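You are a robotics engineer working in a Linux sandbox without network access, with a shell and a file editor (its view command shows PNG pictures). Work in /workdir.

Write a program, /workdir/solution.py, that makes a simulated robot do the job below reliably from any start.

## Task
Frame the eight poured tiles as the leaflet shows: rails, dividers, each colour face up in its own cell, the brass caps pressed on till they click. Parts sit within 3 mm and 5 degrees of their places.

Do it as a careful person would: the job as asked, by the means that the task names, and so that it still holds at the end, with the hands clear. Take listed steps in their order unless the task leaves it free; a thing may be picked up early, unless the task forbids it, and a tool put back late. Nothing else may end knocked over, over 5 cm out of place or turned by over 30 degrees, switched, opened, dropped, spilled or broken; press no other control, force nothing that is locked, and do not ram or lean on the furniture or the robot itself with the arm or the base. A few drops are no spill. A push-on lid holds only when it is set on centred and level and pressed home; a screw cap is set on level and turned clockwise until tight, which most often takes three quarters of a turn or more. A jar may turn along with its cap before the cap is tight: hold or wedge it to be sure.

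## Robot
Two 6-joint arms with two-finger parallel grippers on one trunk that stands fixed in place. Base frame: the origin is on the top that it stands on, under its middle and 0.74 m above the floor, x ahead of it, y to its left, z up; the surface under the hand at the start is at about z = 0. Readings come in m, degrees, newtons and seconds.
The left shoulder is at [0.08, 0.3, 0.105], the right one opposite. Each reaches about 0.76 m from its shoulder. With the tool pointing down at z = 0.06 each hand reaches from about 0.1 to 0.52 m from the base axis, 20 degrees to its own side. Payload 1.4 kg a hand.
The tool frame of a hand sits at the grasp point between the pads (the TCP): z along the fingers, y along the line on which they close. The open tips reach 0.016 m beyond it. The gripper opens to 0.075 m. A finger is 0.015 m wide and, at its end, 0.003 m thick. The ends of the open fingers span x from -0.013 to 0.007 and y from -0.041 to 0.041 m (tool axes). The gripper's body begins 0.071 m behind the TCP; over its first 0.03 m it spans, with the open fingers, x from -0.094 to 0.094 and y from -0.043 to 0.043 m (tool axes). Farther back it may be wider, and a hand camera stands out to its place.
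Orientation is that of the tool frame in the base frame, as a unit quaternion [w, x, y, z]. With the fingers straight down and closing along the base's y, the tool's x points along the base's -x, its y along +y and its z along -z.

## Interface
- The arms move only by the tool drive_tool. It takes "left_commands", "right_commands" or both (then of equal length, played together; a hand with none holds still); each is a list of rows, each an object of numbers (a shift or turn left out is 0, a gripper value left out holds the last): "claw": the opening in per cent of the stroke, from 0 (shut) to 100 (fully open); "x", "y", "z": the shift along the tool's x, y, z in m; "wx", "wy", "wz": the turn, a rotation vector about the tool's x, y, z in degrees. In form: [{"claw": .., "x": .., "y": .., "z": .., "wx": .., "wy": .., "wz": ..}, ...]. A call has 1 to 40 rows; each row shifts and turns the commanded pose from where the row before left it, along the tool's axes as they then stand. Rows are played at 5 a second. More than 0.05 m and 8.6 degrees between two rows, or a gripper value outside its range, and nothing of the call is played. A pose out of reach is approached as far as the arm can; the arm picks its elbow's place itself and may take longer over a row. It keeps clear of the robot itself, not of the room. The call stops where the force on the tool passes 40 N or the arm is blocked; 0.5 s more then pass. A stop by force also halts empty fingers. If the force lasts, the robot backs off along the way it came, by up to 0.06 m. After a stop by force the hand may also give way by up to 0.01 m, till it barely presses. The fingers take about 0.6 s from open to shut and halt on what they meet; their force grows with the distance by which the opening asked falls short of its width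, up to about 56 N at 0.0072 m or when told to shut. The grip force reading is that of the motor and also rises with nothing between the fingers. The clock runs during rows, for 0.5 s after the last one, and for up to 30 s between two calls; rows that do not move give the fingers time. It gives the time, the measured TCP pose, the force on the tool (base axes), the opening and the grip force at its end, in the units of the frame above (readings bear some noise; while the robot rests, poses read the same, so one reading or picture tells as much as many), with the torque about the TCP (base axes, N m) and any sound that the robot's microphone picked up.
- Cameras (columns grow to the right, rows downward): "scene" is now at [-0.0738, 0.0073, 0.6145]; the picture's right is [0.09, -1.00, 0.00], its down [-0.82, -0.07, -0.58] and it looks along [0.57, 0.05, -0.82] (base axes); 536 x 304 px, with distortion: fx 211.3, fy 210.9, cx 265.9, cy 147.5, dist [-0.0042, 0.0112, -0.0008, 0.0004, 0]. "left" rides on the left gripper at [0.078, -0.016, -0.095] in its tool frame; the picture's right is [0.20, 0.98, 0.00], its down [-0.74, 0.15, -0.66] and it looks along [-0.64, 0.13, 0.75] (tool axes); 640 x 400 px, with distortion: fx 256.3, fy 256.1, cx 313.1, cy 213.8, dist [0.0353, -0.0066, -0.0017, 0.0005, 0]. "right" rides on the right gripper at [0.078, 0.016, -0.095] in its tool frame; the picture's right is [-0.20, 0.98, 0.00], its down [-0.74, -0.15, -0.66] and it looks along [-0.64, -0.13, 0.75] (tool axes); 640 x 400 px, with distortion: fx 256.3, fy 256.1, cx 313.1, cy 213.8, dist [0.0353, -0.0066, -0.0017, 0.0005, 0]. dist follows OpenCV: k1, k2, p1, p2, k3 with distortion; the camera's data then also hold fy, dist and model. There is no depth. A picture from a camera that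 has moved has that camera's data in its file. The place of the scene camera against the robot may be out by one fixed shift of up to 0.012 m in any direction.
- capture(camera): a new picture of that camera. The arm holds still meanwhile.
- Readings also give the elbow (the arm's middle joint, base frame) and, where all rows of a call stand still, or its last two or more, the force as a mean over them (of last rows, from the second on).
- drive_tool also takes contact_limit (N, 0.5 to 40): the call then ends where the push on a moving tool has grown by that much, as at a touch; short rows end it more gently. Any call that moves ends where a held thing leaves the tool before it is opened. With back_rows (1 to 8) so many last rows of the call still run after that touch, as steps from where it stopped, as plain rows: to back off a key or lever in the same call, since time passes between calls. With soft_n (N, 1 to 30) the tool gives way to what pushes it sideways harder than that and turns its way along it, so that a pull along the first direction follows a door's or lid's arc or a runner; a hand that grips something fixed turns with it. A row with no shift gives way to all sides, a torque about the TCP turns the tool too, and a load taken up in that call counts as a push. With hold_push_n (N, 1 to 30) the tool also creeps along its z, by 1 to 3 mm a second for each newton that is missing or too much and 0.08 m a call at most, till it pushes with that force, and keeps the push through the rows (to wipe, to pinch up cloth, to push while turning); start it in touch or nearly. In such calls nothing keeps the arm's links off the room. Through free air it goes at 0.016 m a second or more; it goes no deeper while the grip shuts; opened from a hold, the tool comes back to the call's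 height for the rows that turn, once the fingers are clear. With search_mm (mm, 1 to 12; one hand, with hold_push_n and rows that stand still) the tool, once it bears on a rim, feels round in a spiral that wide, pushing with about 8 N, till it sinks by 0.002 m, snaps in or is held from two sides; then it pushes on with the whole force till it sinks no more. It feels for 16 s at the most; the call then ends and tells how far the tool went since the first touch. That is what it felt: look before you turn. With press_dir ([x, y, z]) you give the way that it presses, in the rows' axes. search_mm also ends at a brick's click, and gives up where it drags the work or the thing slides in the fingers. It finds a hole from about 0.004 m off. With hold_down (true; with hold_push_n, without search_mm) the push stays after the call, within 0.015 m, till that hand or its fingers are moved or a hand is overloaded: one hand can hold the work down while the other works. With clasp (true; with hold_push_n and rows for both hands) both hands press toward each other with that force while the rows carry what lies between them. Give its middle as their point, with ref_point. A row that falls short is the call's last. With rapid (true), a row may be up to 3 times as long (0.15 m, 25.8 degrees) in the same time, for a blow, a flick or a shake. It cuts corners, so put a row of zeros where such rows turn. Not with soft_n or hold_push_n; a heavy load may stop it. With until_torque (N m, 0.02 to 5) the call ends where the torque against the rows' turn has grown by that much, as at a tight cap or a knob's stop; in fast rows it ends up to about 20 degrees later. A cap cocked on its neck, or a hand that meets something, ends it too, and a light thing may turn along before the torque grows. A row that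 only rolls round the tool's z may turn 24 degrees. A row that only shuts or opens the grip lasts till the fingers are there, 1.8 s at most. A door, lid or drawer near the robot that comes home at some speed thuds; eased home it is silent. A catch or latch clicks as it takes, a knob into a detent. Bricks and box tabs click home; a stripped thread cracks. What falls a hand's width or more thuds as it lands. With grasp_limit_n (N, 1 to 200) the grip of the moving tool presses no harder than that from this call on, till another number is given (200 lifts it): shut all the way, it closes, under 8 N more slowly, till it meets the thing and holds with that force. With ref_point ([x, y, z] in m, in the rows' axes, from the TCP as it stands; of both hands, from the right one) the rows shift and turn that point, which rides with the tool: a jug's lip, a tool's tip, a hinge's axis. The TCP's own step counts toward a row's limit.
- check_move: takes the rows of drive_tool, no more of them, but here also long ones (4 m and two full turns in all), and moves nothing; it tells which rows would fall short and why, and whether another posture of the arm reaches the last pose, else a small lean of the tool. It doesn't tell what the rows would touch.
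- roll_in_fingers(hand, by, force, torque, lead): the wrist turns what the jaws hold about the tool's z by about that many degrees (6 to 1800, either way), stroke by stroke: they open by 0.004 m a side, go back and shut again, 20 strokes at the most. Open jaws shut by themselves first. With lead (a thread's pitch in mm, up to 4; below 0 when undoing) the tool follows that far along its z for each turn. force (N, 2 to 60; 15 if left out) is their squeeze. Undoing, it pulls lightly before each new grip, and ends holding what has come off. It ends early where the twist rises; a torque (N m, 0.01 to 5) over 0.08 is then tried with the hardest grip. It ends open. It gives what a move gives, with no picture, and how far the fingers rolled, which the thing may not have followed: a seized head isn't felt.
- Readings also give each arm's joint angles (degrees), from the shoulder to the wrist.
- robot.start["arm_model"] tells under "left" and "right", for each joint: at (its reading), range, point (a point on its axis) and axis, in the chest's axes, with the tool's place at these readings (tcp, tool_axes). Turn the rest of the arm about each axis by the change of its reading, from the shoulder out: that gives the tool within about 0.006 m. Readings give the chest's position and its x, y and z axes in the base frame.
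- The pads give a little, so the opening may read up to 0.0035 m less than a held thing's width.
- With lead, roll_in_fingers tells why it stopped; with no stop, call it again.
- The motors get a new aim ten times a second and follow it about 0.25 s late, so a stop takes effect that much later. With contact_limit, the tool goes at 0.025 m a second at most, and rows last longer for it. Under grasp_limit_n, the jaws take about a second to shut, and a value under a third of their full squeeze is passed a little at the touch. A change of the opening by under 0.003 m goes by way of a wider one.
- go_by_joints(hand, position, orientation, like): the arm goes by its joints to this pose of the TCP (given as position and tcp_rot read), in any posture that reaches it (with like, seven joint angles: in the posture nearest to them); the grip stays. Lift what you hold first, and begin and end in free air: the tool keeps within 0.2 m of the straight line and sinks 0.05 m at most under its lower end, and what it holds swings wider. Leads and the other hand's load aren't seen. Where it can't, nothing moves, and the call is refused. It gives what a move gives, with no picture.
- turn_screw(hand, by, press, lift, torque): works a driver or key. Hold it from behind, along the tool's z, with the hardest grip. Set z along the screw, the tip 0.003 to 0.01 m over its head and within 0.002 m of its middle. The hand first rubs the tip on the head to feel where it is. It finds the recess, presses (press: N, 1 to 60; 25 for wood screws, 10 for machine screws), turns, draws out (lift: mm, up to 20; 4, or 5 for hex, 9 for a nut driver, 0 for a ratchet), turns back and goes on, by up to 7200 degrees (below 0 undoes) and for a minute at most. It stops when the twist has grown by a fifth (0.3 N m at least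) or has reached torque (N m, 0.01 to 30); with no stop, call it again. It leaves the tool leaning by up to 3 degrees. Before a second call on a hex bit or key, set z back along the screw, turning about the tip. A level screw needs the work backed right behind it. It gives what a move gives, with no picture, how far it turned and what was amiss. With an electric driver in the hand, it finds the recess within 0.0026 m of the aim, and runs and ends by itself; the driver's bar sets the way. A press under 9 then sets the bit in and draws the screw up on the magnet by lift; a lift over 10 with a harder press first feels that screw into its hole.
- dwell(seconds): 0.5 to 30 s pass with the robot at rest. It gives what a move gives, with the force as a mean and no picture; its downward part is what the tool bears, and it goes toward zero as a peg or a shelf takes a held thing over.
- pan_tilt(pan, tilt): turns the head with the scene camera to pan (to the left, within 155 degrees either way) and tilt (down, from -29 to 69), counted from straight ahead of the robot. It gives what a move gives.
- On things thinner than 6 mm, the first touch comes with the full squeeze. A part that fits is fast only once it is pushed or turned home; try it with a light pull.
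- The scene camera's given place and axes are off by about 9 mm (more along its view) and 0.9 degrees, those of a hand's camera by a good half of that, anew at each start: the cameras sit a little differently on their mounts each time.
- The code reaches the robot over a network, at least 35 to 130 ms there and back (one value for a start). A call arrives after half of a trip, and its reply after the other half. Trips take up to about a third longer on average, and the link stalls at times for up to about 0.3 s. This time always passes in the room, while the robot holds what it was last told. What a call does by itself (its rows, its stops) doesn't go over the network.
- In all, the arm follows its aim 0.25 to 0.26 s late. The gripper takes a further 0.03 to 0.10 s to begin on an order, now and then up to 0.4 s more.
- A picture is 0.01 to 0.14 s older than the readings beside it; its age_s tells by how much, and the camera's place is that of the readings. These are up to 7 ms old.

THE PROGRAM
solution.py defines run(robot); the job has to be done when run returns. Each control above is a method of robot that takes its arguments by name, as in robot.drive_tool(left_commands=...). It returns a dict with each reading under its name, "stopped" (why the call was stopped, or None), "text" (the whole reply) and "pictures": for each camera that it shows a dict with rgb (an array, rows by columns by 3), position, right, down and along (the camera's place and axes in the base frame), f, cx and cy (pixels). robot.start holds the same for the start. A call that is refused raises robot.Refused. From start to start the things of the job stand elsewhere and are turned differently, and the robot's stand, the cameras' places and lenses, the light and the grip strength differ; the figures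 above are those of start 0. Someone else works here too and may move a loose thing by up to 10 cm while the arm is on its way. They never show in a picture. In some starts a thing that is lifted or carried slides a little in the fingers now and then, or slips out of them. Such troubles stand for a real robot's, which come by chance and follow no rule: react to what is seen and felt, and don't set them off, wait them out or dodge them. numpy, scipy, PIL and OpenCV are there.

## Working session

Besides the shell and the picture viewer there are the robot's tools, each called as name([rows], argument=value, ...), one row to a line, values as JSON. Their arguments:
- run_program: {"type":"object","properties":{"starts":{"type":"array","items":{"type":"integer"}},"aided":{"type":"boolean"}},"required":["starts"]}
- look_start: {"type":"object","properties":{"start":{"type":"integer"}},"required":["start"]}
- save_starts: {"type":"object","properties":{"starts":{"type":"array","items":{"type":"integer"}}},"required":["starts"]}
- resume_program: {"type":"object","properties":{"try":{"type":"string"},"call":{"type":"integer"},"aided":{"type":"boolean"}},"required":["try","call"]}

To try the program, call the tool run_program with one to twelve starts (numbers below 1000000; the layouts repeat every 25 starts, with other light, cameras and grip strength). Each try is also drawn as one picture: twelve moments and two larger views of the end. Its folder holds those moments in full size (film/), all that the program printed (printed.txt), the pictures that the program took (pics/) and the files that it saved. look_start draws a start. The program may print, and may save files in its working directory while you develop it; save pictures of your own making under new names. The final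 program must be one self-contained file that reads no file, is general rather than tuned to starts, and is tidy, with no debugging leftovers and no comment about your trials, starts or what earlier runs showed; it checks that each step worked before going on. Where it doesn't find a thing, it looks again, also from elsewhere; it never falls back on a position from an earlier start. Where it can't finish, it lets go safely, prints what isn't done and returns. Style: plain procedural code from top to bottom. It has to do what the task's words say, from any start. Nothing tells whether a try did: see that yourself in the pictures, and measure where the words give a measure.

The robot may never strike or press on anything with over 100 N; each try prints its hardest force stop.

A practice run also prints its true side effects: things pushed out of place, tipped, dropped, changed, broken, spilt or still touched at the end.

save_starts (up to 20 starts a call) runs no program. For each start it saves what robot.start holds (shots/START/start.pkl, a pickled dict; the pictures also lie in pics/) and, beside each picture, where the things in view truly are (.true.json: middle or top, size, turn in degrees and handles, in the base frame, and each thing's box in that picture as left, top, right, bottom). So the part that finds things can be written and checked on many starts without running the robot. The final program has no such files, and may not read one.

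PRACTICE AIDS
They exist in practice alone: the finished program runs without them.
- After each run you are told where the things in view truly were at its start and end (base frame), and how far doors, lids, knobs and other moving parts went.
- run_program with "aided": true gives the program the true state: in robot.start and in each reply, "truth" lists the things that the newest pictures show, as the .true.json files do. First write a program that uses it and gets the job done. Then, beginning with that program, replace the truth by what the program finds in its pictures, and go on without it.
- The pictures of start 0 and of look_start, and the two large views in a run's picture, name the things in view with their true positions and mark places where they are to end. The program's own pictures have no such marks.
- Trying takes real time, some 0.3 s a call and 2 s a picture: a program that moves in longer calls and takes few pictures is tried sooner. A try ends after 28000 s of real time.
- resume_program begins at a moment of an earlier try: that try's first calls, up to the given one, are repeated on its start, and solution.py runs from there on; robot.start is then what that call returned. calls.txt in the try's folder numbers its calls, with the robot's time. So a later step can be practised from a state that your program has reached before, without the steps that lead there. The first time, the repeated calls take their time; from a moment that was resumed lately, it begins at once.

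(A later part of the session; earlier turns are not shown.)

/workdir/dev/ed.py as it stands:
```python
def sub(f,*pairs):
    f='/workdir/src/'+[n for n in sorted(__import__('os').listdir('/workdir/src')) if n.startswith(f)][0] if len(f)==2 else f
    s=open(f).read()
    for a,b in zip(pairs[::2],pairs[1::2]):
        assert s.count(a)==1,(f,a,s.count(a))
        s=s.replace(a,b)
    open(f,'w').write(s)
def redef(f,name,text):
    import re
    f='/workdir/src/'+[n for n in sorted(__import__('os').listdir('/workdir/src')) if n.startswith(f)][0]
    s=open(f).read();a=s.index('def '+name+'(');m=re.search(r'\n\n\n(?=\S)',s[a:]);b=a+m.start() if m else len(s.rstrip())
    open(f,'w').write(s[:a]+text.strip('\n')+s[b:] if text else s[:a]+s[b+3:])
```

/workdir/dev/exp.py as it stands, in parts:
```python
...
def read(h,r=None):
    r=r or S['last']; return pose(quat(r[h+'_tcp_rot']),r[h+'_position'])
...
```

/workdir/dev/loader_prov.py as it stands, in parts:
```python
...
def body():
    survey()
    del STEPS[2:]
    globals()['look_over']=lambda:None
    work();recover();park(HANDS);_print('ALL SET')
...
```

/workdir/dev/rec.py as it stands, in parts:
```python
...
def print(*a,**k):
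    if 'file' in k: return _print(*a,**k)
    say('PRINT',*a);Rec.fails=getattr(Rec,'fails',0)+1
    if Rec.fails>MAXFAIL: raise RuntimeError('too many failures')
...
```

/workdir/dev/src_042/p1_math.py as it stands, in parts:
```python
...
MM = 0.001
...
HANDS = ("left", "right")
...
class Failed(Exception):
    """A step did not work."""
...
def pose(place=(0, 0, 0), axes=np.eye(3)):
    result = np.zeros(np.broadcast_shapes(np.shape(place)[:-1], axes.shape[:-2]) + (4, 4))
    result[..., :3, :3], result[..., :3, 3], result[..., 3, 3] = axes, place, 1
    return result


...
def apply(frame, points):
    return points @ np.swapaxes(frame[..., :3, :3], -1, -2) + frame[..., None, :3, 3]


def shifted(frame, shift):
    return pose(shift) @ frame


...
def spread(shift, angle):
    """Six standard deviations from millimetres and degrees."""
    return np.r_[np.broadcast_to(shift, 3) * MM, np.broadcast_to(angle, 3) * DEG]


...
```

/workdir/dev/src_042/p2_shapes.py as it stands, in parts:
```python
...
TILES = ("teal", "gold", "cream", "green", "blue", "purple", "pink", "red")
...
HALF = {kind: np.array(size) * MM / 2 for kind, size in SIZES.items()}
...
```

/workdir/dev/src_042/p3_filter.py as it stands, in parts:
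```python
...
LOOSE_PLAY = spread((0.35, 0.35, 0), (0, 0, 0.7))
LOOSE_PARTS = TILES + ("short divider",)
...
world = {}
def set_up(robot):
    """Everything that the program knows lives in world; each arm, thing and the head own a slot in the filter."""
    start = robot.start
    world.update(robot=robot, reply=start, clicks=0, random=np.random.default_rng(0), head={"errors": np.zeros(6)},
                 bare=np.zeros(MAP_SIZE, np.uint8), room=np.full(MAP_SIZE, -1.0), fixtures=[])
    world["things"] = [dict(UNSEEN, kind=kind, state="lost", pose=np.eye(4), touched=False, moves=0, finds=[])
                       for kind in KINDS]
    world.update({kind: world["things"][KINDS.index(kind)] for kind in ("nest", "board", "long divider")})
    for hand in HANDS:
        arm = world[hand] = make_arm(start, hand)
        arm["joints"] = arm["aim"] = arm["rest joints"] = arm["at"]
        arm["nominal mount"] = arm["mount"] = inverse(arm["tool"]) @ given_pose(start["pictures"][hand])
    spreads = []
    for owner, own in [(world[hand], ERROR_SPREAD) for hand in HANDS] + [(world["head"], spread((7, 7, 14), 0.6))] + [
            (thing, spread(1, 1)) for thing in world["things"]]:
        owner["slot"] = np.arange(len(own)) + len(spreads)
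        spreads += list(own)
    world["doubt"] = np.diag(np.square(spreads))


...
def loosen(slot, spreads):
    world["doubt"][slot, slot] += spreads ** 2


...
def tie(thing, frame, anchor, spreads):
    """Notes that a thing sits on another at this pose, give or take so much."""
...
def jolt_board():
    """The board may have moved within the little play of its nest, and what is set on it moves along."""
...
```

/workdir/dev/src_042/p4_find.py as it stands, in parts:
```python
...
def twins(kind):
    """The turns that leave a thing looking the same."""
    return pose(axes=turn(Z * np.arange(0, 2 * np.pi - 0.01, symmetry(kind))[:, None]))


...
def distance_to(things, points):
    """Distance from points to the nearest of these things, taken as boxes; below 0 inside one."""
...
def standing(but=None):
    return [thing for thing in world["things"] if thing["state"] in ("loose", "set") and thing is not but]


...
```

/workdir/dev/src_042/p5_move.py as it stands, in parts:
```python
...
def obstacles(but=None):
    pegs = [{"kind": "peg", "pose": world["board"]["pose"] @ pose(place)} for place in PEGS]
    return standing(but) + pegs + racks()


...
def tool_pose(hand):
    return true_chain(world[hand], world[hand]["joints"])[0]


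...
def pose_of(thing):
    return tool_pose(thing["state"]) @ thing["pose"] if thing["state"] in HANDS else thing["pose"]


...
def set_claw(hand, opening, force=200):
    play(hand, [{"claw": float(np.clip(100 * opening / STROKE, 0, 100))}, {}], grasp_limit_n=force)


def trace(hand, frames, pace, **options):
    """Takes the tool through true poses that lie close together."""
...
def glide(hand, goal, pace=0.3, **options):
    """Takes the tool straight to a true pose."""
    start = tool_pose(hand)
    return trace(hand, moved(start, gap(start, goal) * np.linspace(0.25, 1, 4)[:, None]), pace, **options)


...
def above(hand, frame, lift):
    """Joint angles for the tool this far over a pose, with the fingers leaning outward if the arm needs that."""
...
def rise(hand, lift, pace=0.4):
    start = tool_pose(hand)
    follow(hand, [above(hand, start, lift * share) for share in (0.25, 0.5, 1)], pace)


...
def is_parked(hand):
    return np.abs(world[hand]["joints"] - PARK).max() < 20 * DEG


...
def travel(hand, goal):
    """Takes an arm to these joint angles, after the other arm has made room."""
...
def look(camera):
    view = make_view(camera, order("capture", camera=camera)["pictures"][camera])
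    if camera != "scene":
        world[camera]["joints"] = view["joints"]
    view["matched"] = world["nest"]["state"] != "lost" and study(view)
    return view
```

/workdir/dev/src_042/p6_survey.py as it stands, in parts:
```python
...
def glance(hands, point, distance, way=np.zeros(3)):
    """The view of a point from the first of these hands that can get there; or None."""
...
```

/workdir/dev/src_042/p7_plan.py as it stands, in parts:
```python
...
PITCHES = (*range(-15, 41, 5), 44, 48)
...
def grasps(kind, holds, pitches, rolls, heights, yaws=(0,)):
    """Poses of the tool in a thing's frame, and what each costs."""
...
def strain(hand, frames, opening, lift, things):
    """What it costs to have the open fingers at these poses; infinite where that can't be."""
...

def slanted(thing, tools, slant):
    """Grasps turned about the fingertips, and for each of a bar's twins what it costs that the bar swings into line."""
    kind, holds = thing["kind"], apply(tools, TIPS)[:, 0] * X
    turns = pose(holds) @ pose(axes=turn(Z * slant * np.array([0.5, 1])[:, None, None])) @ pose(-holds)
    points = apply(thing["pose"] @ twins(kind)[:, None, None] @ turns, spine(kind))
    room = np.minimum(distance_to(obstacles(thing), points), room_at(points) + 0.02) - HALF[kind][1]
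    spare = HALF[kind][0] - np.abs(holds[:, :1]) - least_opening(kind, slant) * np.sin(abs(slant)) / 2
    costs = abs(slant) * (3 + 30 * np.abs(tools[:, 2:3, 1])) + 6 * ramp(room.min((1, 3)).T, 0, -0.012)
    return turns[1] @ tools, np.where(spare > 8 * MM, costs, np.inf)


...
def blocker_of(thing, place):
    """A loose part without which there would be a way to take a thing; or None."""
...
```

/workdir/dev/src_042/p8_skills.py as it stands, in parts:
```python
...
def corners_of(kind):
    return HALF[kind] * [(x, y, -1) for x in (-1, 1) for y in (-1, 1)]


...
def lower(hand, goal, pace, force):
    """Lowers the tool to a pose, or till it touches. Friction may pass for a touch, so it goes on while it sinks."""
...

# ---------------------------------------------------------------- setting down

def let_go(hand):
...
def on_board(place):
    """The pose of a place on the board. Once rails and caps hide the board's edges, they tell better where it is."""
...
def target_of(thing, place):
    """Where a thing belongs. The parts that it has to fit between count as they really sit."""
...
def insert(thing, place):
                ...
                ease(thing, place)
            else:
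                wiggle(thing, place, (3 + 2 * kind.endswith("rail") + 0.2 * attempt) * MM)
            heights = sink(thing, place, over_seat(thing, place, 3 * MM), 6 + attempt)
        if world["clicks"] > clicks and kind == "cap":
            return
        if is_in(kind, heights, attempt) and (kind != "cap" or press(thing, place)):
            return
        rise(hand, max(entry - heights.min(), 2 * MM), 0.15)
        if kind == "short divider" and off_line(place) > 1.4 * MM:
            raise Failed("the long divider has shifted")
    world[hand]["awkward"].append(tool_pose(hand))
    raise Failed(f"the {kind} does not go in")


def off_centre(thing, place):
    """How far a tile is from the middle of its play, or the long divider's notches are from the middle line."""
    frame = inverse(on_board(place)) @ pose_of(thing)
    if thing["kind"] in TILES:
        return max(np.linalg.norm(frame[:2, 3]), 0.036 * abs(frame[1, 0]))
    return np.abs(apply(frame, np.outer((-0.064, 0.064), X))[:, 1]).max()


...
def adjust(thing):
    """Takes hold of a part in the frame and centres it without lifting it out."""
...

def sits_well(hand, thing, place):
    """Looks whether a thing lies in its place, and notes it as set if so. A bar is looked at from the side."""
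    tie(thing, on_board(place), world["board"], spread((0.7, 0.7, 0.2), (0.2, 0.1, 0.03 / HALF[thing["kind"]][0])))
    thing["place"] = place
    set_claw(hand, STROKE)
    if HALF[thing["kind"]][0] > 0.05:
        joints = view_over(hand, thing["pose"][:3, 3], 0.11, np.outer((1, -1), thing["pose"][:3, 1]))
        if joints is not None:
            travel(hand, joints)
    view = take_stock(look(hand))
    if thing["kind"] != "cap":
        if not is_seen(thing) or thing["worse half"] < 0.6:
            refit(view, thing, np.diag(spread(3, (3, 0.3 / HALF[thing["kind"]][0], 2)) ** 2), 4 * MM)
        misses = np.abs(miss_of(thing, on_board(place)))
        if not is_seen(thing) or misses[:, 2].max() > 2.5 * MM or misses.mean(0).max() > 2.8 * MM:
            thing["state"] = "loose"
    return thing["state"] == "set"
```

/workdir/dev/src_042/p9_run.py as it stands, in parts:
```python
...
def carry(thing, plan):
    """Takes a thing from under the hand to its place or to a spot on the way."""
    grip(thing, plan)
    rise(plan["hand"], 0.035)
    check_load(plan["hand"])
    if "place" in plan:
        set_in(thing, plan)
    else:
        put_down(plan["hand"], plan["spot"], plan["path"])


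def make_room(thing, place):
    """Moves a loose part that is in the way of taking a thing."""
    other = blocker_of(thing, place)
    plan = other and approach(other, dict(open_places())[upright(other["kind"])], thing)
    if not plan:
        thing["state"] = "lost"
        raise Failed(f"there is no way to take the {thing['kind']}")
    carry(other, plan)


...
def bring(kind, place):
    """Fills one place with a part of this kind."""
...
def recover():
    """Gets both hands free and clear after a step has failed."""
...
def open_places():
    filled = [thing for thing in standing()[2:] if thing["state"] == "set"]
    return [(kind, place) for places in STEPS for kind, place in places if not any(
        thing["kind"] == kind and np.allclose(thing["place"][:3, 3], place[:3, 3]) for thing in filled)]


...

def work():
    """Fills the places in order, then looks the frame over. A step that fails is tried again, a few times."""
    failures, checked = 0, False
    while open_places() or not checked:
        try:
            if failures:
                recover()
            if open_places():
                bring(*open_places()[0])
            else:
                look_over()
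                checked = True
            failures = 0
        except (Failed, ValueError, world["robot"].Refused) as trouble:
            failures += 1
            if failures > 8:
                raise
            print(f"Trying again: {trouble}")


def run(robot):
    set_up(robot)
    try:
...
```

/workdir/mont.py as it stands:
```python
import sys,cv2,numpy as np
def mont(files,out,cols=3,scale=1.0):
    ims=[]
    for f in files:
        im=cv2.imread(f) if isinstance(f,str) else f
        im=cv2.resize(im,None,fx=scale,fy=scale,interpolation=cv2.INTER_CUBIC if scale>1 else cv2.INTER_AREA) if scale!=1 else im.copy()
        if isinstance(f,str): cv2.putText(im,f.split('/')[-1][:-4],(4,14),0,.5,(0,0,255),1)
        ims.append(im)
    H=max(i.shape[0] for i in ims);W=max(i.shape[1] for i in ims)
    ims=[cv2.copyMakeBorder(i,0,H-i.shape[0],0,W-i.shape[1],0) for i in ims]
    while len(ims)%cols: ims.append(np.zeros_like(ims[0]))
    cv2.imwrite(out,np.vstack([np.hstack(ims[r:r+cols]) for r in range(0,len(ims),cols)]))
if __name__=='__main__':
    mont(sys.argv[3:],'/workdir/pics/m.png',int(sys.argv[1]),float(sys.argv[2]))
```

View /workdir/pics/a.png

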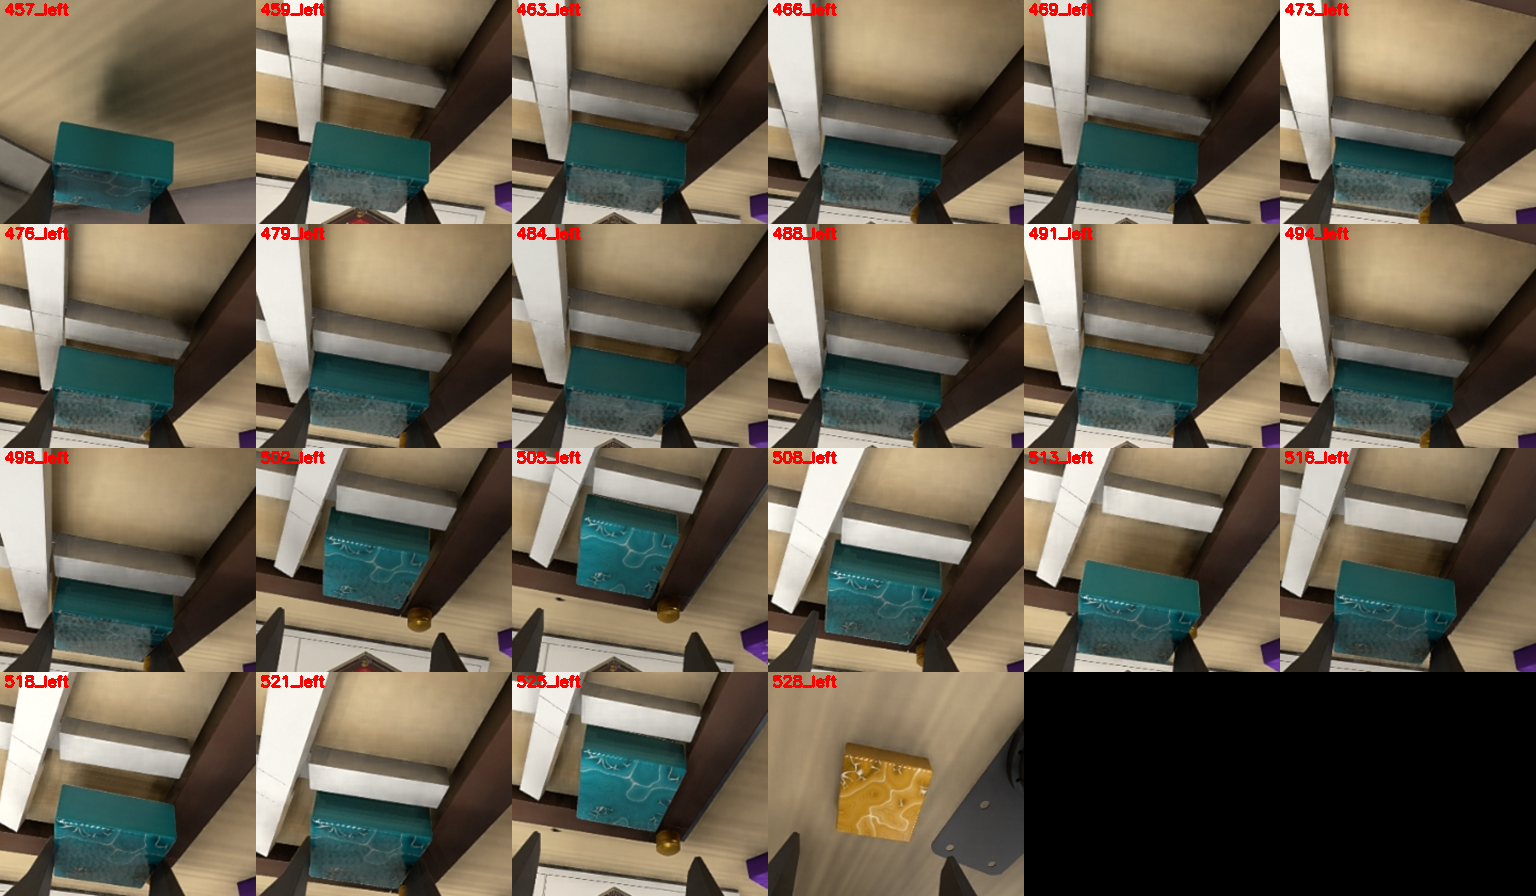

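View /workdir/pics/b.png

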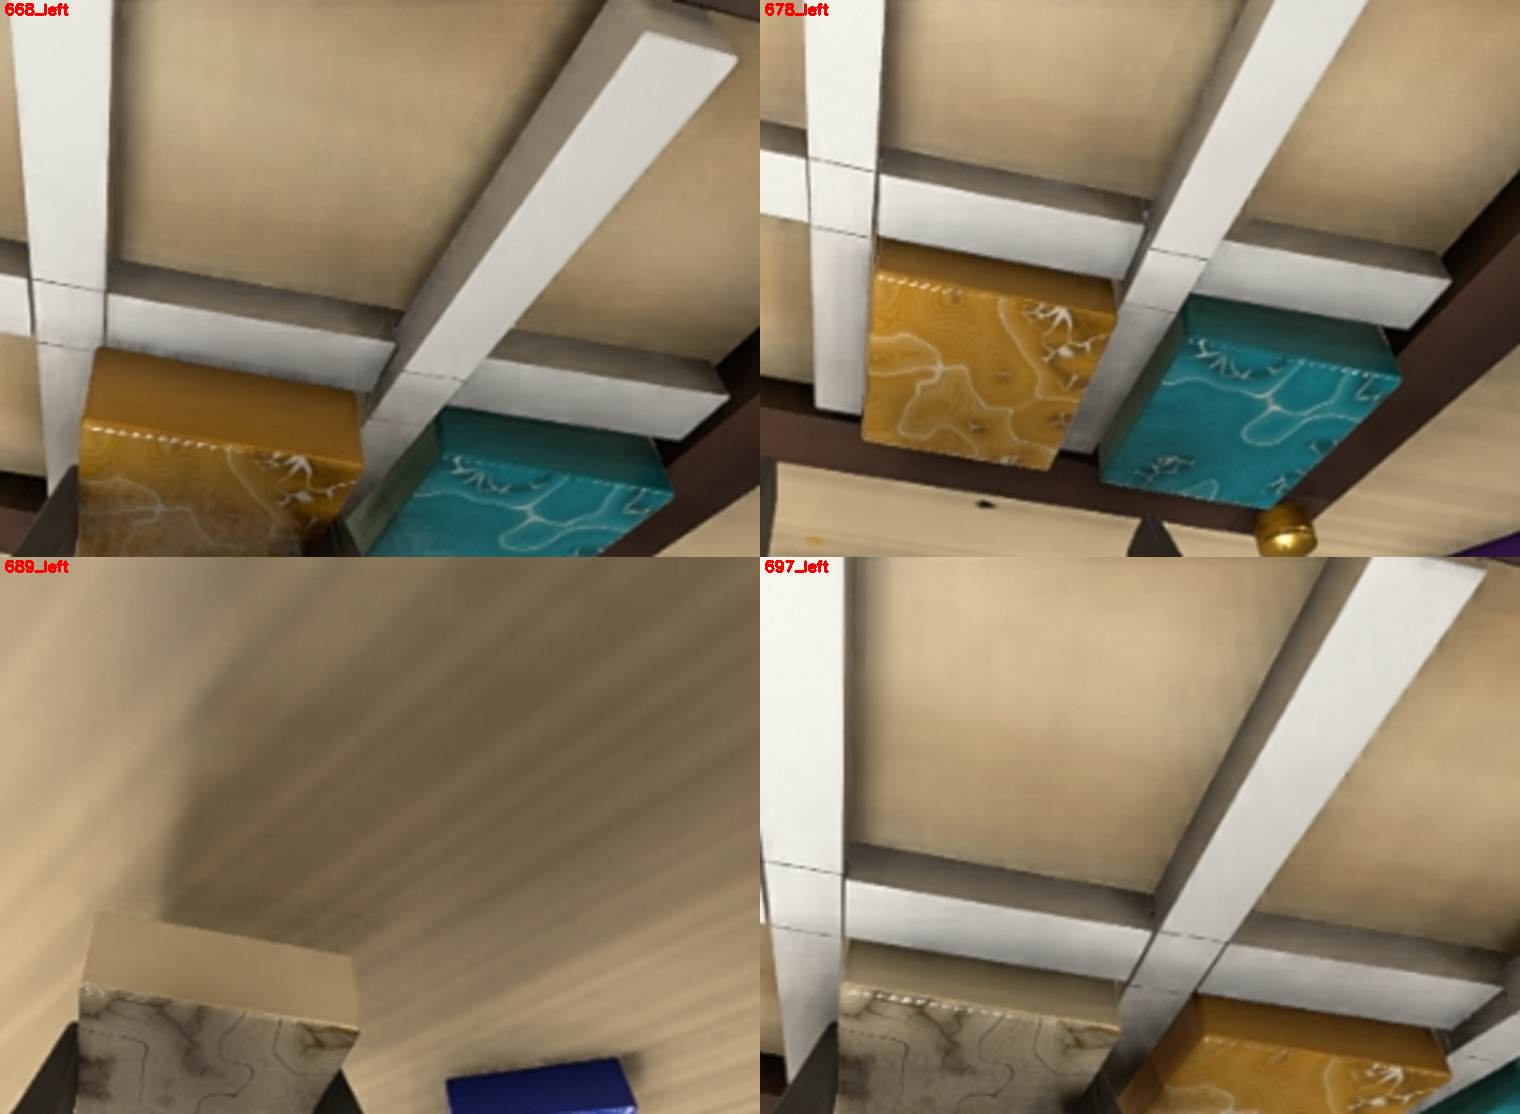

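```bash
cd /workdir; cat > /tmp/e.py <<'E'
exec(open('/workdir/dev/ed.py').read())
sub('p3','touched=False, moves=0, finds=[])','touched=False, dragged=False, moves=0, finds=[])')
sub('p8','''# ---------------------------------------------------------------- setting down
''','''def lift_up(thing, height, pace):
    """Lifts the held thing. A short divider that it rubs against may be dragged out of its notch, so that is noted."""
    corners = apply(pose_of(thing), corners_of(thing["kind"]))
    for other in standing():
        if other["kind"] == "short divider" and other["state"] == "set":
            low = corners[:, 2] < other["pose"][2, 3] + HALF["short divider"][2] - MM
            other["dragged"] |= (low & (distance_to([other], corners) < 5 * MM)).any()
    rise(thing["state"], height, pace)


# ---------------------------------------------------------------- setting down
''','rise(hand, max(entry - heights.min(), 2 * MM), 0.15)','lift_up(thing, max(entry - heights.min(), 2 * MM), 0.15)')
s=open('/workdir/src/p8_skills.py').read()
s+='''

def pat_down(divider):
    """Feels with shut fingers whether a short divider is down in its notch, rubbing it lengthwise if not. Tells if it is."""
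    middle = target_of(divider, divider["place"])
    hand, goal = plan_pat(divider, middle)
    set_claw(hand, 0)
    travel(hand, above(hand, goal, 0.025))
    look(hand)
    glide(hand, shifted(goal, 0.012 * Z))
    look(hand)
    for attempt in range(6):
        if attempt:
            strokes = np.outer((0, 1, -1, 1, -1, 0), middle[:3, 0]) * (5 + 2 * attempt) * MM
            trace(hand, shifted(goal, strokes + Z * (tool_pose(hand)[2, 3] - goal[2, 3] - MM)), 0.08, contact_limit=20)
        lower(hand, shifted(goal, -MM * Z), 0.06, 5 + attempt)
        jolt_board()
        look(hand)
        is_down = tool_pose(hand)[2, 3] < goal[2, 3] + 2.3 * MM
        if is_down:
            break
    rise(hand, 0.04)
    if attempt:
        tie(divider, middle, world["board"], SEAT_PLAY)
    return is_down
'''
s=s.replace('''tie(thing, on_board(place), world["board"], spread((0.7, 0.7, 0.2), (0.2, 0.1, 0.03 / HALF[thing["kind"]][0])))''','''tie(thing, on_board(place), world["board"], seat_play(thing["kind"]))''').replace('SEAT_PLAY','seat_play(divider["kind"])')
s=s.replace('''def sits_well(''','''def seat_play(kind):
    return spread((0.7, 0.7, 0.2), (0.2, 0.1, 0.03 / HALF[kind][0]))


def sits_well(''')
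open('/workdir/src/p8_skills.py','w').write(s)
sub('p7','''def slanted(''','''def plan_pat(thing, frame):
    """The best hand, and the pose of its tool, to have the shut fingertips on top of a thing with this pose."""
    tools, costs = grasps(thing["kind"], [0], PITCHES, [0], [0])
    goals = shifted(frame @ twins(thing["kind"])[:, None] @ tools, 2 * HALF[thing["kind"]] * Z).reshape(-1, 4, 4)
    totals = np.array([np.tile(costs, 2) + strain(hand, shifted(goals, 4 * MM * Z), 0, 0.012, obstacles(thing))
                       + is_parked(hand) for hand in HANDS])
    if np.isinf(totals.min()):
        raise Failed(f"there is no way to feel the {thing['kind']}")
    hand, best = np.unravel_index(totals.argmin(), totals.shape)
    return HANDS[hand], goals[best]


def slanted(''')
sub('p9','''    rise(plan["hand"], 0.035)
''','''    lift_up(thing, 0.035, 0.4)
''','''def make_room(thing, place):
    """Moves a loose part that is in the way of taking a thing."""
    other = blocker_of(thing, place)
''','''def make_room(thing, other):
    """Moves away the loose part that is in the way of taking a thing."""
''','make_room(thing, place)','make_room(thing, blocker_of(thing, place))')
redef('p9','look_over','''def check_dividers():
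    """Feels the dividers that may have been dragged up. One that stays up is freed of its tiles, to be set anew."""
    for divider in standing():
        if divider["dragged"] and divider["state"] == "set" and not pat_down(divider):
            print("A short divider has left its notch")
            for tile in standing():
                if tile["kind"] in TILES and distance_to([divider], tile["pose"][:3, 3]) < 0.04:
                    tile["state"] = "loose"
                    make_room(divider, tile)
            divider["state"] = "lost"
        divider["dragged"] = False


def look_over(slack):
    """Looks the full frame over from close by. Tells whether all tiles are centred, or else centres the worst one."""
    for point in apply(world["board"]["pose"], np.outer((0.065, -0.065), Y)):
        for thing in standing():
            if thing["kind"] in LOOSE_PARTS and distance_to([thing], point) < 0.065:
                loosen(thing["slot"], 3 * LOOSE_PLAY)
        glance(sorted(HANDS, key=is_parked), point, 0.12)
    tiles = [thing for thing in standing() if thing["kind"] in TILES]
    misses = [off_centre(tile, tile["place"]) for tile in tiles]
    if max(misses) > slack:
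        adjust(tiles[np.argmax(misses)])
    return max(misses) <= slack
''')
redef('p9','work','''def work():
    """Fills the places in order, then looks the frame over. A step that fails is tried again, a few times."""
    failures, rounds = 0, 0
    for _ in range(80):
        try:
            if failures:
                recover()
            check_dividers()
            if open_places():
                bring(*open_places()[0])
            elif look_over(min(2 + 0.1 * rounds, 2.8) * MM):
                return
            else:
                rounds += 1
            failures = 0
        except (Failed, ValueError, world["robot"].Refused) as trouble:
            failures += 1
            if failures > 8:
                raise
            print(f"Trying again: {trouble}")
    raise Failed("the parts do not stay in their places")
''')
E
python3 /tmp/e.py && python3 build.py && python3 dev/lint.py | grep -v shadows; cat dev/loader.py; cat dev/loader_prov.py
```

```text
2404 lines, longest 128
unused globals ['run']
[]
exec(open('/workdir/dev/dv.py').read())
exec(open('/workdir/dev/rec.py').read())
def body():
    survey();work();recover();park(HANDS);_print('ALL SET')
def run(robot):
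    dev_run(robot,body)
exec(open('/workdir/dev/dv.py').read())
import inspect
exec(inspect.getsource(set_in).replace('3.5 * MM * away','(3.5 if kind=="short rail" else -2.5) * MM * away'))
exec(open('/workdir/dev/rec.py').read())
def body():
    survey()
    del STEPS[2:]
    globals()['look_over']=lambda:None
    work();recover();park(HANDS);_print('ALL SET')
def run(robot):
    dev_run(robot,body)
```

```bash
cd /workdir; ls; ls dev; cat dev/rec.py; cat dev/loader.py; cat dev/dv.py
```

```text
__pycache__
a.txt
b.txt
build.py
cal1.py
cal2.py
cal3.py
cal4.py
cal5.py
cal6.py
cal7.py
crop.py
dev
exam_show.py
exam_show2.py
exam_test.py
flip_test.py
judge.py
lay.py
lg.sh
mont.py
pics
plan_test.py
runs
shots
show.py
solution.py
src
start0
t.py
t2.py
t3.py
t4.py
t5.py
t6.py
D.pkl
D2.pkl
__pycache__
ba.py
base_long.txt
base_short.txt
built_029.py
built_035.py
built_040.py
built_041.py
built_042.py
c0.pkl
c25.pkl
c50.pkl
c75.pkl
cal_rail.py
d0.pkl
d25.pkl
d50.pkl
d75.pkl
dv.py
ed.py
ends.py
exp.py
exp_cap.py
exp_drop.py
exp_flip.py
exp_mix.py
exp_roll.py
fing.pkl
geo.py
kin.py
lint.py
loader.py
loader_prov.py
loader_rails.py
raw.py
rec.py
replay.py
replay_show.py
seq.py
src_022
src_026
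src_029
src_034
src_035
src_037
src_039
src_040
src_041
src_042
vis.py
wstat.py
# development wrapper: logs calls, draws overlays, saves the state for resuming
import pickle,copy,traceback,functools
LOG=open('log.txt','w');RAW=open('raw.pkl','wb')
def say(*a):
    print(f"[{Rec.n} {world['reply'].get('clock',0):.0f}s]",*a,file=LOG,flush=True)
class Rec:
    n=0;truth=[]
    def __init__(s,robot): s.r=robot;s.start=robot.start;s.Refused=robot.Refused
    def __getattr__(s,name):
        def f(**k):
            Rec.n+=1;r=getattr(s.r,name)(**k)
            if name!='capture': pickle.dump((Rec.n,name,k,{a:b for a,b in r.items() if a not in('pictures','truth','text')},{h:world[h]['aim'] for h in HANDS if h in world},sys._getframe(3).f_code.co_name,sys._getframe(5).f_code.co_name),RAW);RAW.flush()
            if name=='capture': Rec.truth=r.get('truth') or []
            if name=='drive_tool':
                h='left' if 'left_commands' in k else 'right';R=k[h+'_commands'];o={a:b for a,b in k.items() if 'commands' not in a and a!='press_dir'}
                extra={a:b for a,b in r.items() if not a.startswith(('left_','right_','chest','head','text','truth','pictures','clock','stopped in','stops so')) and b and 'allow' not in a}
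                if 'changed by as much' in extra.get('stopped',''): extra['stopped']='TOUCH'
                if o or extra or VERBOSE: say('drive',h[0],len(R),f"{np.linalg.norm([sum(x.get(c,0) for x in R) for c in 'xyz'])*1000:.1f}",*o.values(),'F',r[h+'_contact_force'],'op',r[h+'_opening'],extra or '')
            return r
        return f
VERBOSE=False
def save_state(tag):
    pickle.dump((Rec.n,{k:v for k,v in world.items() if k!='robot'}),open(f'state_{Rec.n:04d}_{tag}.pkl','wb'))
def errs(th):
    T=[t for t in Rec.truth if kind_of(t['name'])==upright(th['kind'])]
    if not T or th['state']=='lost': return ''
    P=pose_of(th);t=min(T,key=lambda t:np.linalg.norm(P[:3,3]-t['centre']));s=symmetry(th['kind'])/DEG
    return f"true z {t['centre'][2]*1000:.0f} t{t['tilt']}"
_study=study
def study(view):
    pickle.dump(({'truth':Rec.truth,**{k:v for k,v in view.items() if k not in('image','chances')}},{k:v for k,v in world.items() if k not in('robot','bare','room','reply')}),open(f'view_{Rec.n:04d}.pkl','wb'))
    H=[t for t in world['things'] if t['state']==view['camera']];P0=H and H[0]['pose'];C0=camera_pose(view)
    ok=_study(view)
    bad=[f"{t['kind']}:{t['samples']}:{t['agreement']:.2f}" for t in world['things'] if t['state']!='lost' and t.get('samples',0)>15 and t['agreement']<.5]
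    s=f"cam {np.linalg.norm(gap(C0,camera_pose(view))[:3])*1000:.1f}"
    if H:
        t=H[0];s+=f" held {t['samples']}:{t['agreement']:.2f}:{t['ends']:.2f} slid {np.round(gap(P0,t['pose'])/spread(1,1),1)[[0,2,4]]}"
        if CUR.get('place') is not None:
            g=gap(target_of(t,CUR['place']),pose_of(t))/spread(1,1)
            if np.abs(g[:2]).max()<20: s+=f" off {np.round(g,1)} {errs(t)}"
    say('study',view['camera'][0],'' if ok else 'UNMATCHED',f"{view['agreement']:.2f}",s,bad or '')
    cv2.imwrite(f"v{Rec.n:04d}.jpg",draw(view,1 if view['camera']!='scene' else 2),[cv2.IMWRITE_JPEG_QUALITY,90])
    return ok
CUR={}
def hook(name,before=None,after=None):
    f=globals()[name]
    def g(*a,**k):
        if before: before(*a,**k)
        r=f(*a,**k)
        if after: after(r,*a,**k)
        return r
    globals()[name]=g
hook('bring',lambda kind,place:(CUR.clear(),say('=== BRING',kind,place[:2,3]*1000),save_state('bring')))
hook('choose_plan',after=lambda p,t,*a:say('plan',t['kind'],np.round(t['pose'][:2,3]*1000),desc(p),np.round(p['spot'][:3,3]*1000) if 'spot' in p else ''))
hook('set_in',lambda t,p:(CUR.update(place=p['place']),world.update(cur=(t,p)),save_state('set')))
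hook('sits_well',after=lambda r,h,t,p:say('SITS',r,t['samples'],round(t['agreement'],2),round(t['worse half'],2),round(t['ends'],2),np.round(gap(world['board']['pose']@p,t['pose'])/spread(1,1),1),errs(t)))
hook('refit',lambda v,t,*n:CUR.update(P=t['pose'],a=t['agreement']),lambda r,v,t,*n:say('REFIT',t['kind'],round(CUR['a'],2),round(t['agreement'],2),np.round(gap(CUR['P'],t['pose'])/spread(1,1),1)))
hook('pinched',lambda k,f,o:say('pinch',np.round(f[:3,3]*1000,1),'op',[opening_of(h) for h in HANDS]))
hook('wiggle',lambda t,p,s:say('WIGGLE',round(s*1000,1)))
hook('adjust',lambda t:(CUR.update(place=t['place']),say('ADJUST',t['kind'],round(off_centre(t,t['place'])*1000,1))))
hook('look_over',after=lambda r:say('FINAL',[round(float(np.linalg.norm((inverse(world['board']['pose']@t['place'])@t['pose'])[:2,3])*1000),1) for t in standing()[2:] if 'place' in t]))
hook('make_room',lambda t,p:say('MAKEROOM',t['kind']))
hook('peer_at',lambda p:say('PEER',p*1000))
hook('search',lambda t:say('SEARCH',t['kind'],t['pose'][:3,3]*1000))
def _exam(r,t,f):
    T=[x for x in Rec.truth if kind_of(x['name'])==upright(t['kind'])];T=sorted(T,key=lambda x:np.linalg.norm(f[:3,3]-x['centre']))[:1]
    say('EXAMINED',r,t['kind'],np.round(t['pose'][:3,3]*1000),'tilt',round(np.degrees(np.arccos(min(1,t['pose'][2,2])))),'from',np.round(f[:2,3]*1000),[(x['centre'],x['yaw'],x['tilt']) for x in T])
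hook('examine',lambda t,f:(world.update(cur=(t,f)),save_state('exam')),_exam)
hook('put_down',lambda h,s,p:say('PUT',held_by(h)['kind'],len(p),np.round(s[:3,3]*1000)))
MAXFAIL=8
def dev_run(robot,body,state=None):
    t0=time.time();robot=Rec(robot)
    try:
        if state:
            Rec.n,w=pickle.load(open(state,'rb'));world.update(w,robot=robot);world.setdefault('clicks',0)
            for h in HANDS: world[h].setdefault('awkward',[])
            for t in world['things']: t.setdefault('ends',1)
        else: set_up(robot)
        body()
    except Exception:
        say(traceback.format_exc());_print(traceback.format_exc()[-150:])
    save_state('end');say('real',time.time()-t0)
_print=print
def print(*a,**k):
    if 'file' in k: return _print(*a,**k)
    say('PRINT',*a);Rec.fails=getattr(Rec,'fails',0)+1
    if Rec.fails>MAXFAIL: raise RuntimeError('too many failures')
def layout_of(start):
    P=np.array([t['centre'] for t in start['truth']]);best=[]
    for n in range(25):
        j=json.load(open(f'/workdir/shots/{n}/pics/000_scene.true.json'));j=j if isinstance(j,list) else j['things']
        Q=np.array([t['centre'] for t in j]);best.append((np.linalg.norm(P[:,None]-Q,axis=2).min(1)<.004).sum())
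    return int(np.argmax(best))
hook('ease',lambda t,p:say('EASE',np.round(miss_of(t,target_of(t,p))[:,2]*1000,1)))
exec(open('/workdir/dev/dv.py').read())
exec(open('/workdir/dev/rec.py').read())
def body():
    survey();work();recover();park(HANDS);_print('ALL SET')
def run(robot):
    dev_run(robot,body)
import pickle,sys,time,glob,os
for f in sorted(glob.glob('/workdir/src/p*.py')): exec(compile(open(f).read(),f,'exec'))
sys.path.insert(0,'/workdir')
from mont import mont
np.set_printoptions(precision=2,suppress=True,linewidth=220)
class Fake:
    def __init__(s,start): s.start=start
def kind_of(n): return {'corner cap':'cap','long frame rail':'long rail','short frame rail':'short rail'}.get(n,n.split()[0] if 'poured tile' in n else n)
def draw(view,sc=2,pts=True):
    im=cv2.resize(view['rgb'][...,::-1],None,fx=sc,fy=sc,interpolation=cv2.INTER_CUBIC);B=bodies_in(view)
    S,off,q=match_edges(view,B,3,1)
    for u,g in zip(project(view,S[:,:3]),(q>.45)&(np.abs(off)<1.2)): cv2.circle(im,tuple(np.round(((u+.5)*sc-.5)*8).astype(int)),8 if sc>1 else 6,(0,200,0) if g else (255,0,255),-1,cv2.LINE_AA,3)
    return im
def ortho(view,z=.008,res=.002,img=None,x=(-.02,.74),y=(.85,-.65)):
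    xs,ys=np.meshgrid(np.arange(x[1],x[0],-res),np.arange(y[0],y[1],-res),indexing='ij')
    P=np.stack([xs,ys,xs*0+z],-1);return sample(view['image'] if img is None else img,project(view,apply(inverse(camera_pose(view)),P)))
def use_truth(truths,sh=.5,an=.5):
    for t in {tuple(t['centre']):t for L in truths for t in L}.values():
        th=[a for a in world['things'] if a['kind']==kind_of(t['name']) and a['state']=='lost']
        if th: lay(th[0],flat_pose(*t['centre'],t['yaw']*DEG),sh,an);th[0]['t']=t
def labels(v):
    chance_of(v,'table');C=dict(COLOURS,table=(200,200,200),other=(0,0,0),white=(255,255,255),grey=(0,255,255),cream=(255,255,0),brass=(255,0,255))
    return (sum(c[...,None]*np.array(C[k]) for k,c in v['chances'].items() if k in C)*(.5+.5*v['clear'][...,None])).astype(np.uint8)[...,::-1]
def desc(p):
    if not np.isfinite(p['cost']): return 'NONE'
    g=p['grasp'];z=g[:3,2];x=g[:3,0];y=g[:3,1]
    return f"{p['hand'][0]}{'R' if 'spot' in p else ''} c{p['cost']:.1f} p{np.degrees(np.arcsin(-x[2])):.0f}"+(f" r{np.degrees(np.arcsin(y[2])):.0f}" if abs(y[2])>.01 else '')+(f" s{np.degrees(np.arcsin(y[0])):.0f}" if .05<abs(y[0])<.9 else '')+f" h{apply(g,TIPS)[0,0]*1000:.0f}"
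def mapimg():
    im=np.dstack([(np.clip(world['room']*2000+128,0,255)).astype(np.uint8)]*3);im[world['room']<0,2]=200
    for a in standing(): cv2.polylines(im,[footprint(a,MAP_CORNER,0)],True,(255,0,0))
    y=int((world['nest']['pose'][1,3]+1.2)/CELL);return im[50:500,y-320:y+320][::-1,::-1].copy()
def why(t,hand,rough=False,lift=.012):
    k=t['kind'];tools,costs=grasps(k,rough);F=(t['pose']@twins(k)@tools[:,None]).reshape(-1,4,4)
    j,room=solve(world[hand],np.stack([F,shifted(F,Z*lift)]));c=clearances(hand,j[0],hand_balls(2*(HALF[k][1]+FINGER_GAP)),obstacles(t))
    room=room.min(0)/DEG;ok=room>1.5
    print(k,hand,t['pose'][:2,3]*1000,'ik ok',ok.sum(),'best room',room.max().round(1),*([f'near {c[1][ok].max()*1000:.1f} around {c[2][ok].max()*1000:.1f}'] if ok.any() else []))
import json
def load_pic(f):
    j=json.load(open(f[:-4]+'.json'));j['rgb']=cv2.imread(f)[...,::-1].copy();return j
def freefit(view,bodies,n=1,firm=spread(8,3),stages=((10,2),(6,1),(4,1),(3,1),(3,1)),w=2):
    # the first n bodies move together (step in the camera's frame)
    off=np.zeros(6);Fm=np.diag(firm**-2.);c=pose(bodies[0][1][:3,3])
    for reach,scale in stages:
        M=c@step(off)@inverse(c);B=[(s,M@f,u) for s,f,u in bodies[:n]]+[(s,f,None) for s,f,u in bodies[n:]]
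        S,m,q=match_edges(view,B,reach,scale);sl=edge_slopes(view,S,c);ch=np.zeros(6)
        for width in np.geomspace(reach,w,6):
            W=sl.T*edge_weights(q,m-sl@ch,width,scale);ch=np.linalg.solve(W@sl+Fm,W@m-Fm@off)
        off=off+ch
    return c@step(off)@inverse(c),S,m-sl@ch,q,B

def load_view(f):
    v,w=pickle.load(open(f,'rb'));world.update(w)
    fix_old()
    if 'fixtures' not in w: world['fixtures']=[]
    for h in HANDS: world[h].setdefault('awkward',[])
    d=os.path.dirname(f);n=int(f[-8:-4]);S=sorted(glob.glob(d+'/state_*'));S=[x for x in S if int(x.split('state_')[1][:4])<=n][-1:] or S[:1]
    world['long divider']=world['things'][10];w=pickle.load(open(S[0],'rb'))[1];world.update(bare=w['bare'],room=w['room'],reply=w['reply'])
    v['image']=evenly_lit(v);return v
def fix_old():
    world.setdefault('fixtures',[])
def load_state(f):
    world.update(pickle.load(open(f,'rb'))[1]);fix_old()
```

```bash
cd /workdir; diff -r dev/src_042 src
```

```text
diff -r dev/src_042/p3_filter.py src/p3_filter.py
22c22
<     world["things"] = [dict(UNSEEN, kind=kind, state="lost", pose=np.eye(4), touched=False, moves=0, finds=[])
---
>     world["things"] = [dict(UNSEEN, kind=kind, state="lost", pose=np.eye(4), touched=False, dragged=False, moves=0, finds=[])
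diff -r dev/src_042/p7_plan.py src/p7_plan.py
160a161,172
> def plan_pat(thing, frame):
>     """The best hand, and the pose of its tool, to have the shut fingertips on top of a thing with this pose."""
>     tools, costs = grasps(thing["kind"], [0], PITCHES, [0], [0])
>     goals = shifted(frame @ twins(thing["kind"])[:, None] @ tools, 2 * HALF[thing["kind"]] * Z).reshape(-1, 4, 4)
>     totals = np.array([np.tile(costs, 2) + strain(hand, shifted(goals, 4 * MM * Z), 0, 0.012, obstacles(thing))
>                        + is_parked(hand) for hand in HANDS])
>     if np.isinf(totals.min()):
>         raise Failed(f"there is no way to feel the {thing['kind']}")
>     hand, best = np.unravel_index(totals.argmin(), totals.shape)
>     return HANDS[hand], goals[best]
> 
> 
diff -r dev/src_042/p8_skills.py src/p8_skills.py
123a124,133
> def lift_up(thing, height, pace):
>     """Lifts the held thing. A short divider that it rubs against may be dragged out of its notch, so that is noted."""
>     corners = apply(pose_of(thing), corners_of(thing["kind"]))
>     for other in standing():
>         if other["kind"] == "short divider" and other["state"] == "set":
>             low = corners[:, 2] < other["pose"][2, 3] + HALF["short divider"][2] - MM
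>             other["dragged"] |= (low & (distance_to([other], corners) < 5 * MM)).any()
>     rise(thing["state"], height, pace)
> 
> 
316c326
<         rise(hand, max(entry - heights.min(), 2 * MM), 0.15)
---
>         lift_up(thing, max(entry - heights.min(), 2 * MM), 0.15)
371a382,385
> def seat_play(kind):
>     return spread((0.7, 0.7, 0.2), (0.2, 0.1, 0.03 / HALF[kind][0]))
> 
> 
374c388
<     tie(thing, on_board(place), world["board"], spread((0.7, 0.7, 0.2), (0.2, 0.1, 0.03 / HALF[thing["kind"]][0])))
---
>     tie(thing, on_board(place), world["board"], seat_play(thing["kind"]))
388a403,427
> 
> 
> def pat_down(divider):
>     """Feels with shut fingers whether a short divider is down in its notch, rubbing it lengthwise if not. Tells if it is."""
>     middle = target_of(divider, divider["place"])
>     hand, goal = plan_pat(divider, middle)
>     set_claw(hand, 0)
>     travel(hand, above(hand, goal, 0.025))
>     look(hand)
>     glide(hand, shifted(goal, 0.012 * Z))
>     look(hand)
>     for attempt in range(6):
>         if attempt:
>             strokes = np.outer((0, 1, -1, 1, -1, 0), middle[:3, 0]) * (5 + 2 * attempt) * MM
>             trace(hand, shifted(goal, strokes + Z * (tool_pose(hand)[2, 3] - goal[2, 3] - MM)), 0.08, contact_limit=20)
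>         lower(hand, shifted(goal, -MM * Z), 0.06, 5 + attempt)
>         jolt_board()
>         look(hand)
>         is_down = tool_pose(hand)[2, 3] < goal[2, 3] + 2.3 * MM
>         if is_down:
>             break
>     rise(hand, 0.04)
>     if attempt:
>         tie(divider, middle, world["board"], seat_play(divider["kind"]))
>     return is_down
diff -r dev/src_042/p9_run.py src/p9_run.py
12c12
<     rise(plan["hand"], 0.035)
---
>     lift_up(thing, 0.035, 0.4)
20,22c20,21
< def make_room(thing, place):
<     """Moves a loose part that is in the way of taking a thing."""
<     other = blocker_of(thing, place)
---
> def make_room(thing, other):
>     """Moves away the loose part that is in the way of taking a thing."""
51c50
<             make_room(thing, place)
---
>             make_room(thing, blocker_of(thing, place))
76,87c75,97
< def look_over():
<     """Looks the full frame over from close by, and centres the tiles that their neighbours have pushed aside."""
<     for attempt in range(8):
<         for point in apply(world["board"]["pose"], np.outer((0.065, -0.065), Y)):
<             for thing in standing():
<                 if thing["kind"] in LOOSE_PARTS and distance_to([thing], point) < 0.065:
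<                     loosen(thing["slot"], 3 * LOOSE_PLAY)
<             glance(sorted(HANDS, key=is_parked), point, 0.12)
<         tiles = [thing for thing in standing() if thing["kind"] in TILES and thing["state"] == "set"]
<         misses = [off_centre(tile, tile["place"]) for tile in tiles]
<         if open_places() or max(misses) < (2 + 0.09 * attempt) * MM:
<             return
---
> def check_dividers():
>     """Feels the dividers that may have been dragged up. One that stays up is freed of its tiles, to be set anew."""
>     for divider in standing():
>         if divider["dragged"] and divider["state"] == "set" and not pat_down(divider):
>             print("A short divider has left its notch")
>             for tile in standing():
>                 if tile["kind"] in TILES and distance_to([divider], tile["pose"][:3, 3]) < 0.04:
>                     tile["state"] = "loose"
>                     make_room(divider, tile)
>             divider["state"] = "lost"
>         divider["dragged"] = False
> 
> 
> def look_over(slack):
>     """Looks the full frame over from close by. Tells whether all tiles are centred, or else centres the worst one."""
>     for point in apply(world["board"]["pose"], np.outer((0.065, -0.065), Y)):
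>         for thing in standing():
>             if thing["kind"] in LOOSE_PARTS and distance_to([thing], point) < 0.065:
>                 loosen(thing["slot"], 3 * LOOSE_PLAY)
>         glance(sorted(HANDS, key=is_parked), point, 0.12)
>     tiles = [thing for thing in standing() if thing["kind"] in TILES]
>     misses = [off_centre(tile, tile["place"]) for tile in tiles]
>     if max(misses) > slack:
89c99
<     raise Failed("the tiles do not stay in the middle of their cells")
---
>     return max(misses) <= slack
94,95c104,105
<     failures, checked = 0, False
<     while open_places() or not checked:
---
>     failures, rounds = 0, 0
>     for _ in range(80):
98a109
>             check_dividers()
100a112,113
>             elif look_over(min(2 + 0.1 * rounds, 2.8) * MM):
>                 return
102,103c115
<                 look_over()
<                 checked = True
---
>                 rounds += 1
109a122
>     raise Failed("the parts do not stay in their places")
```

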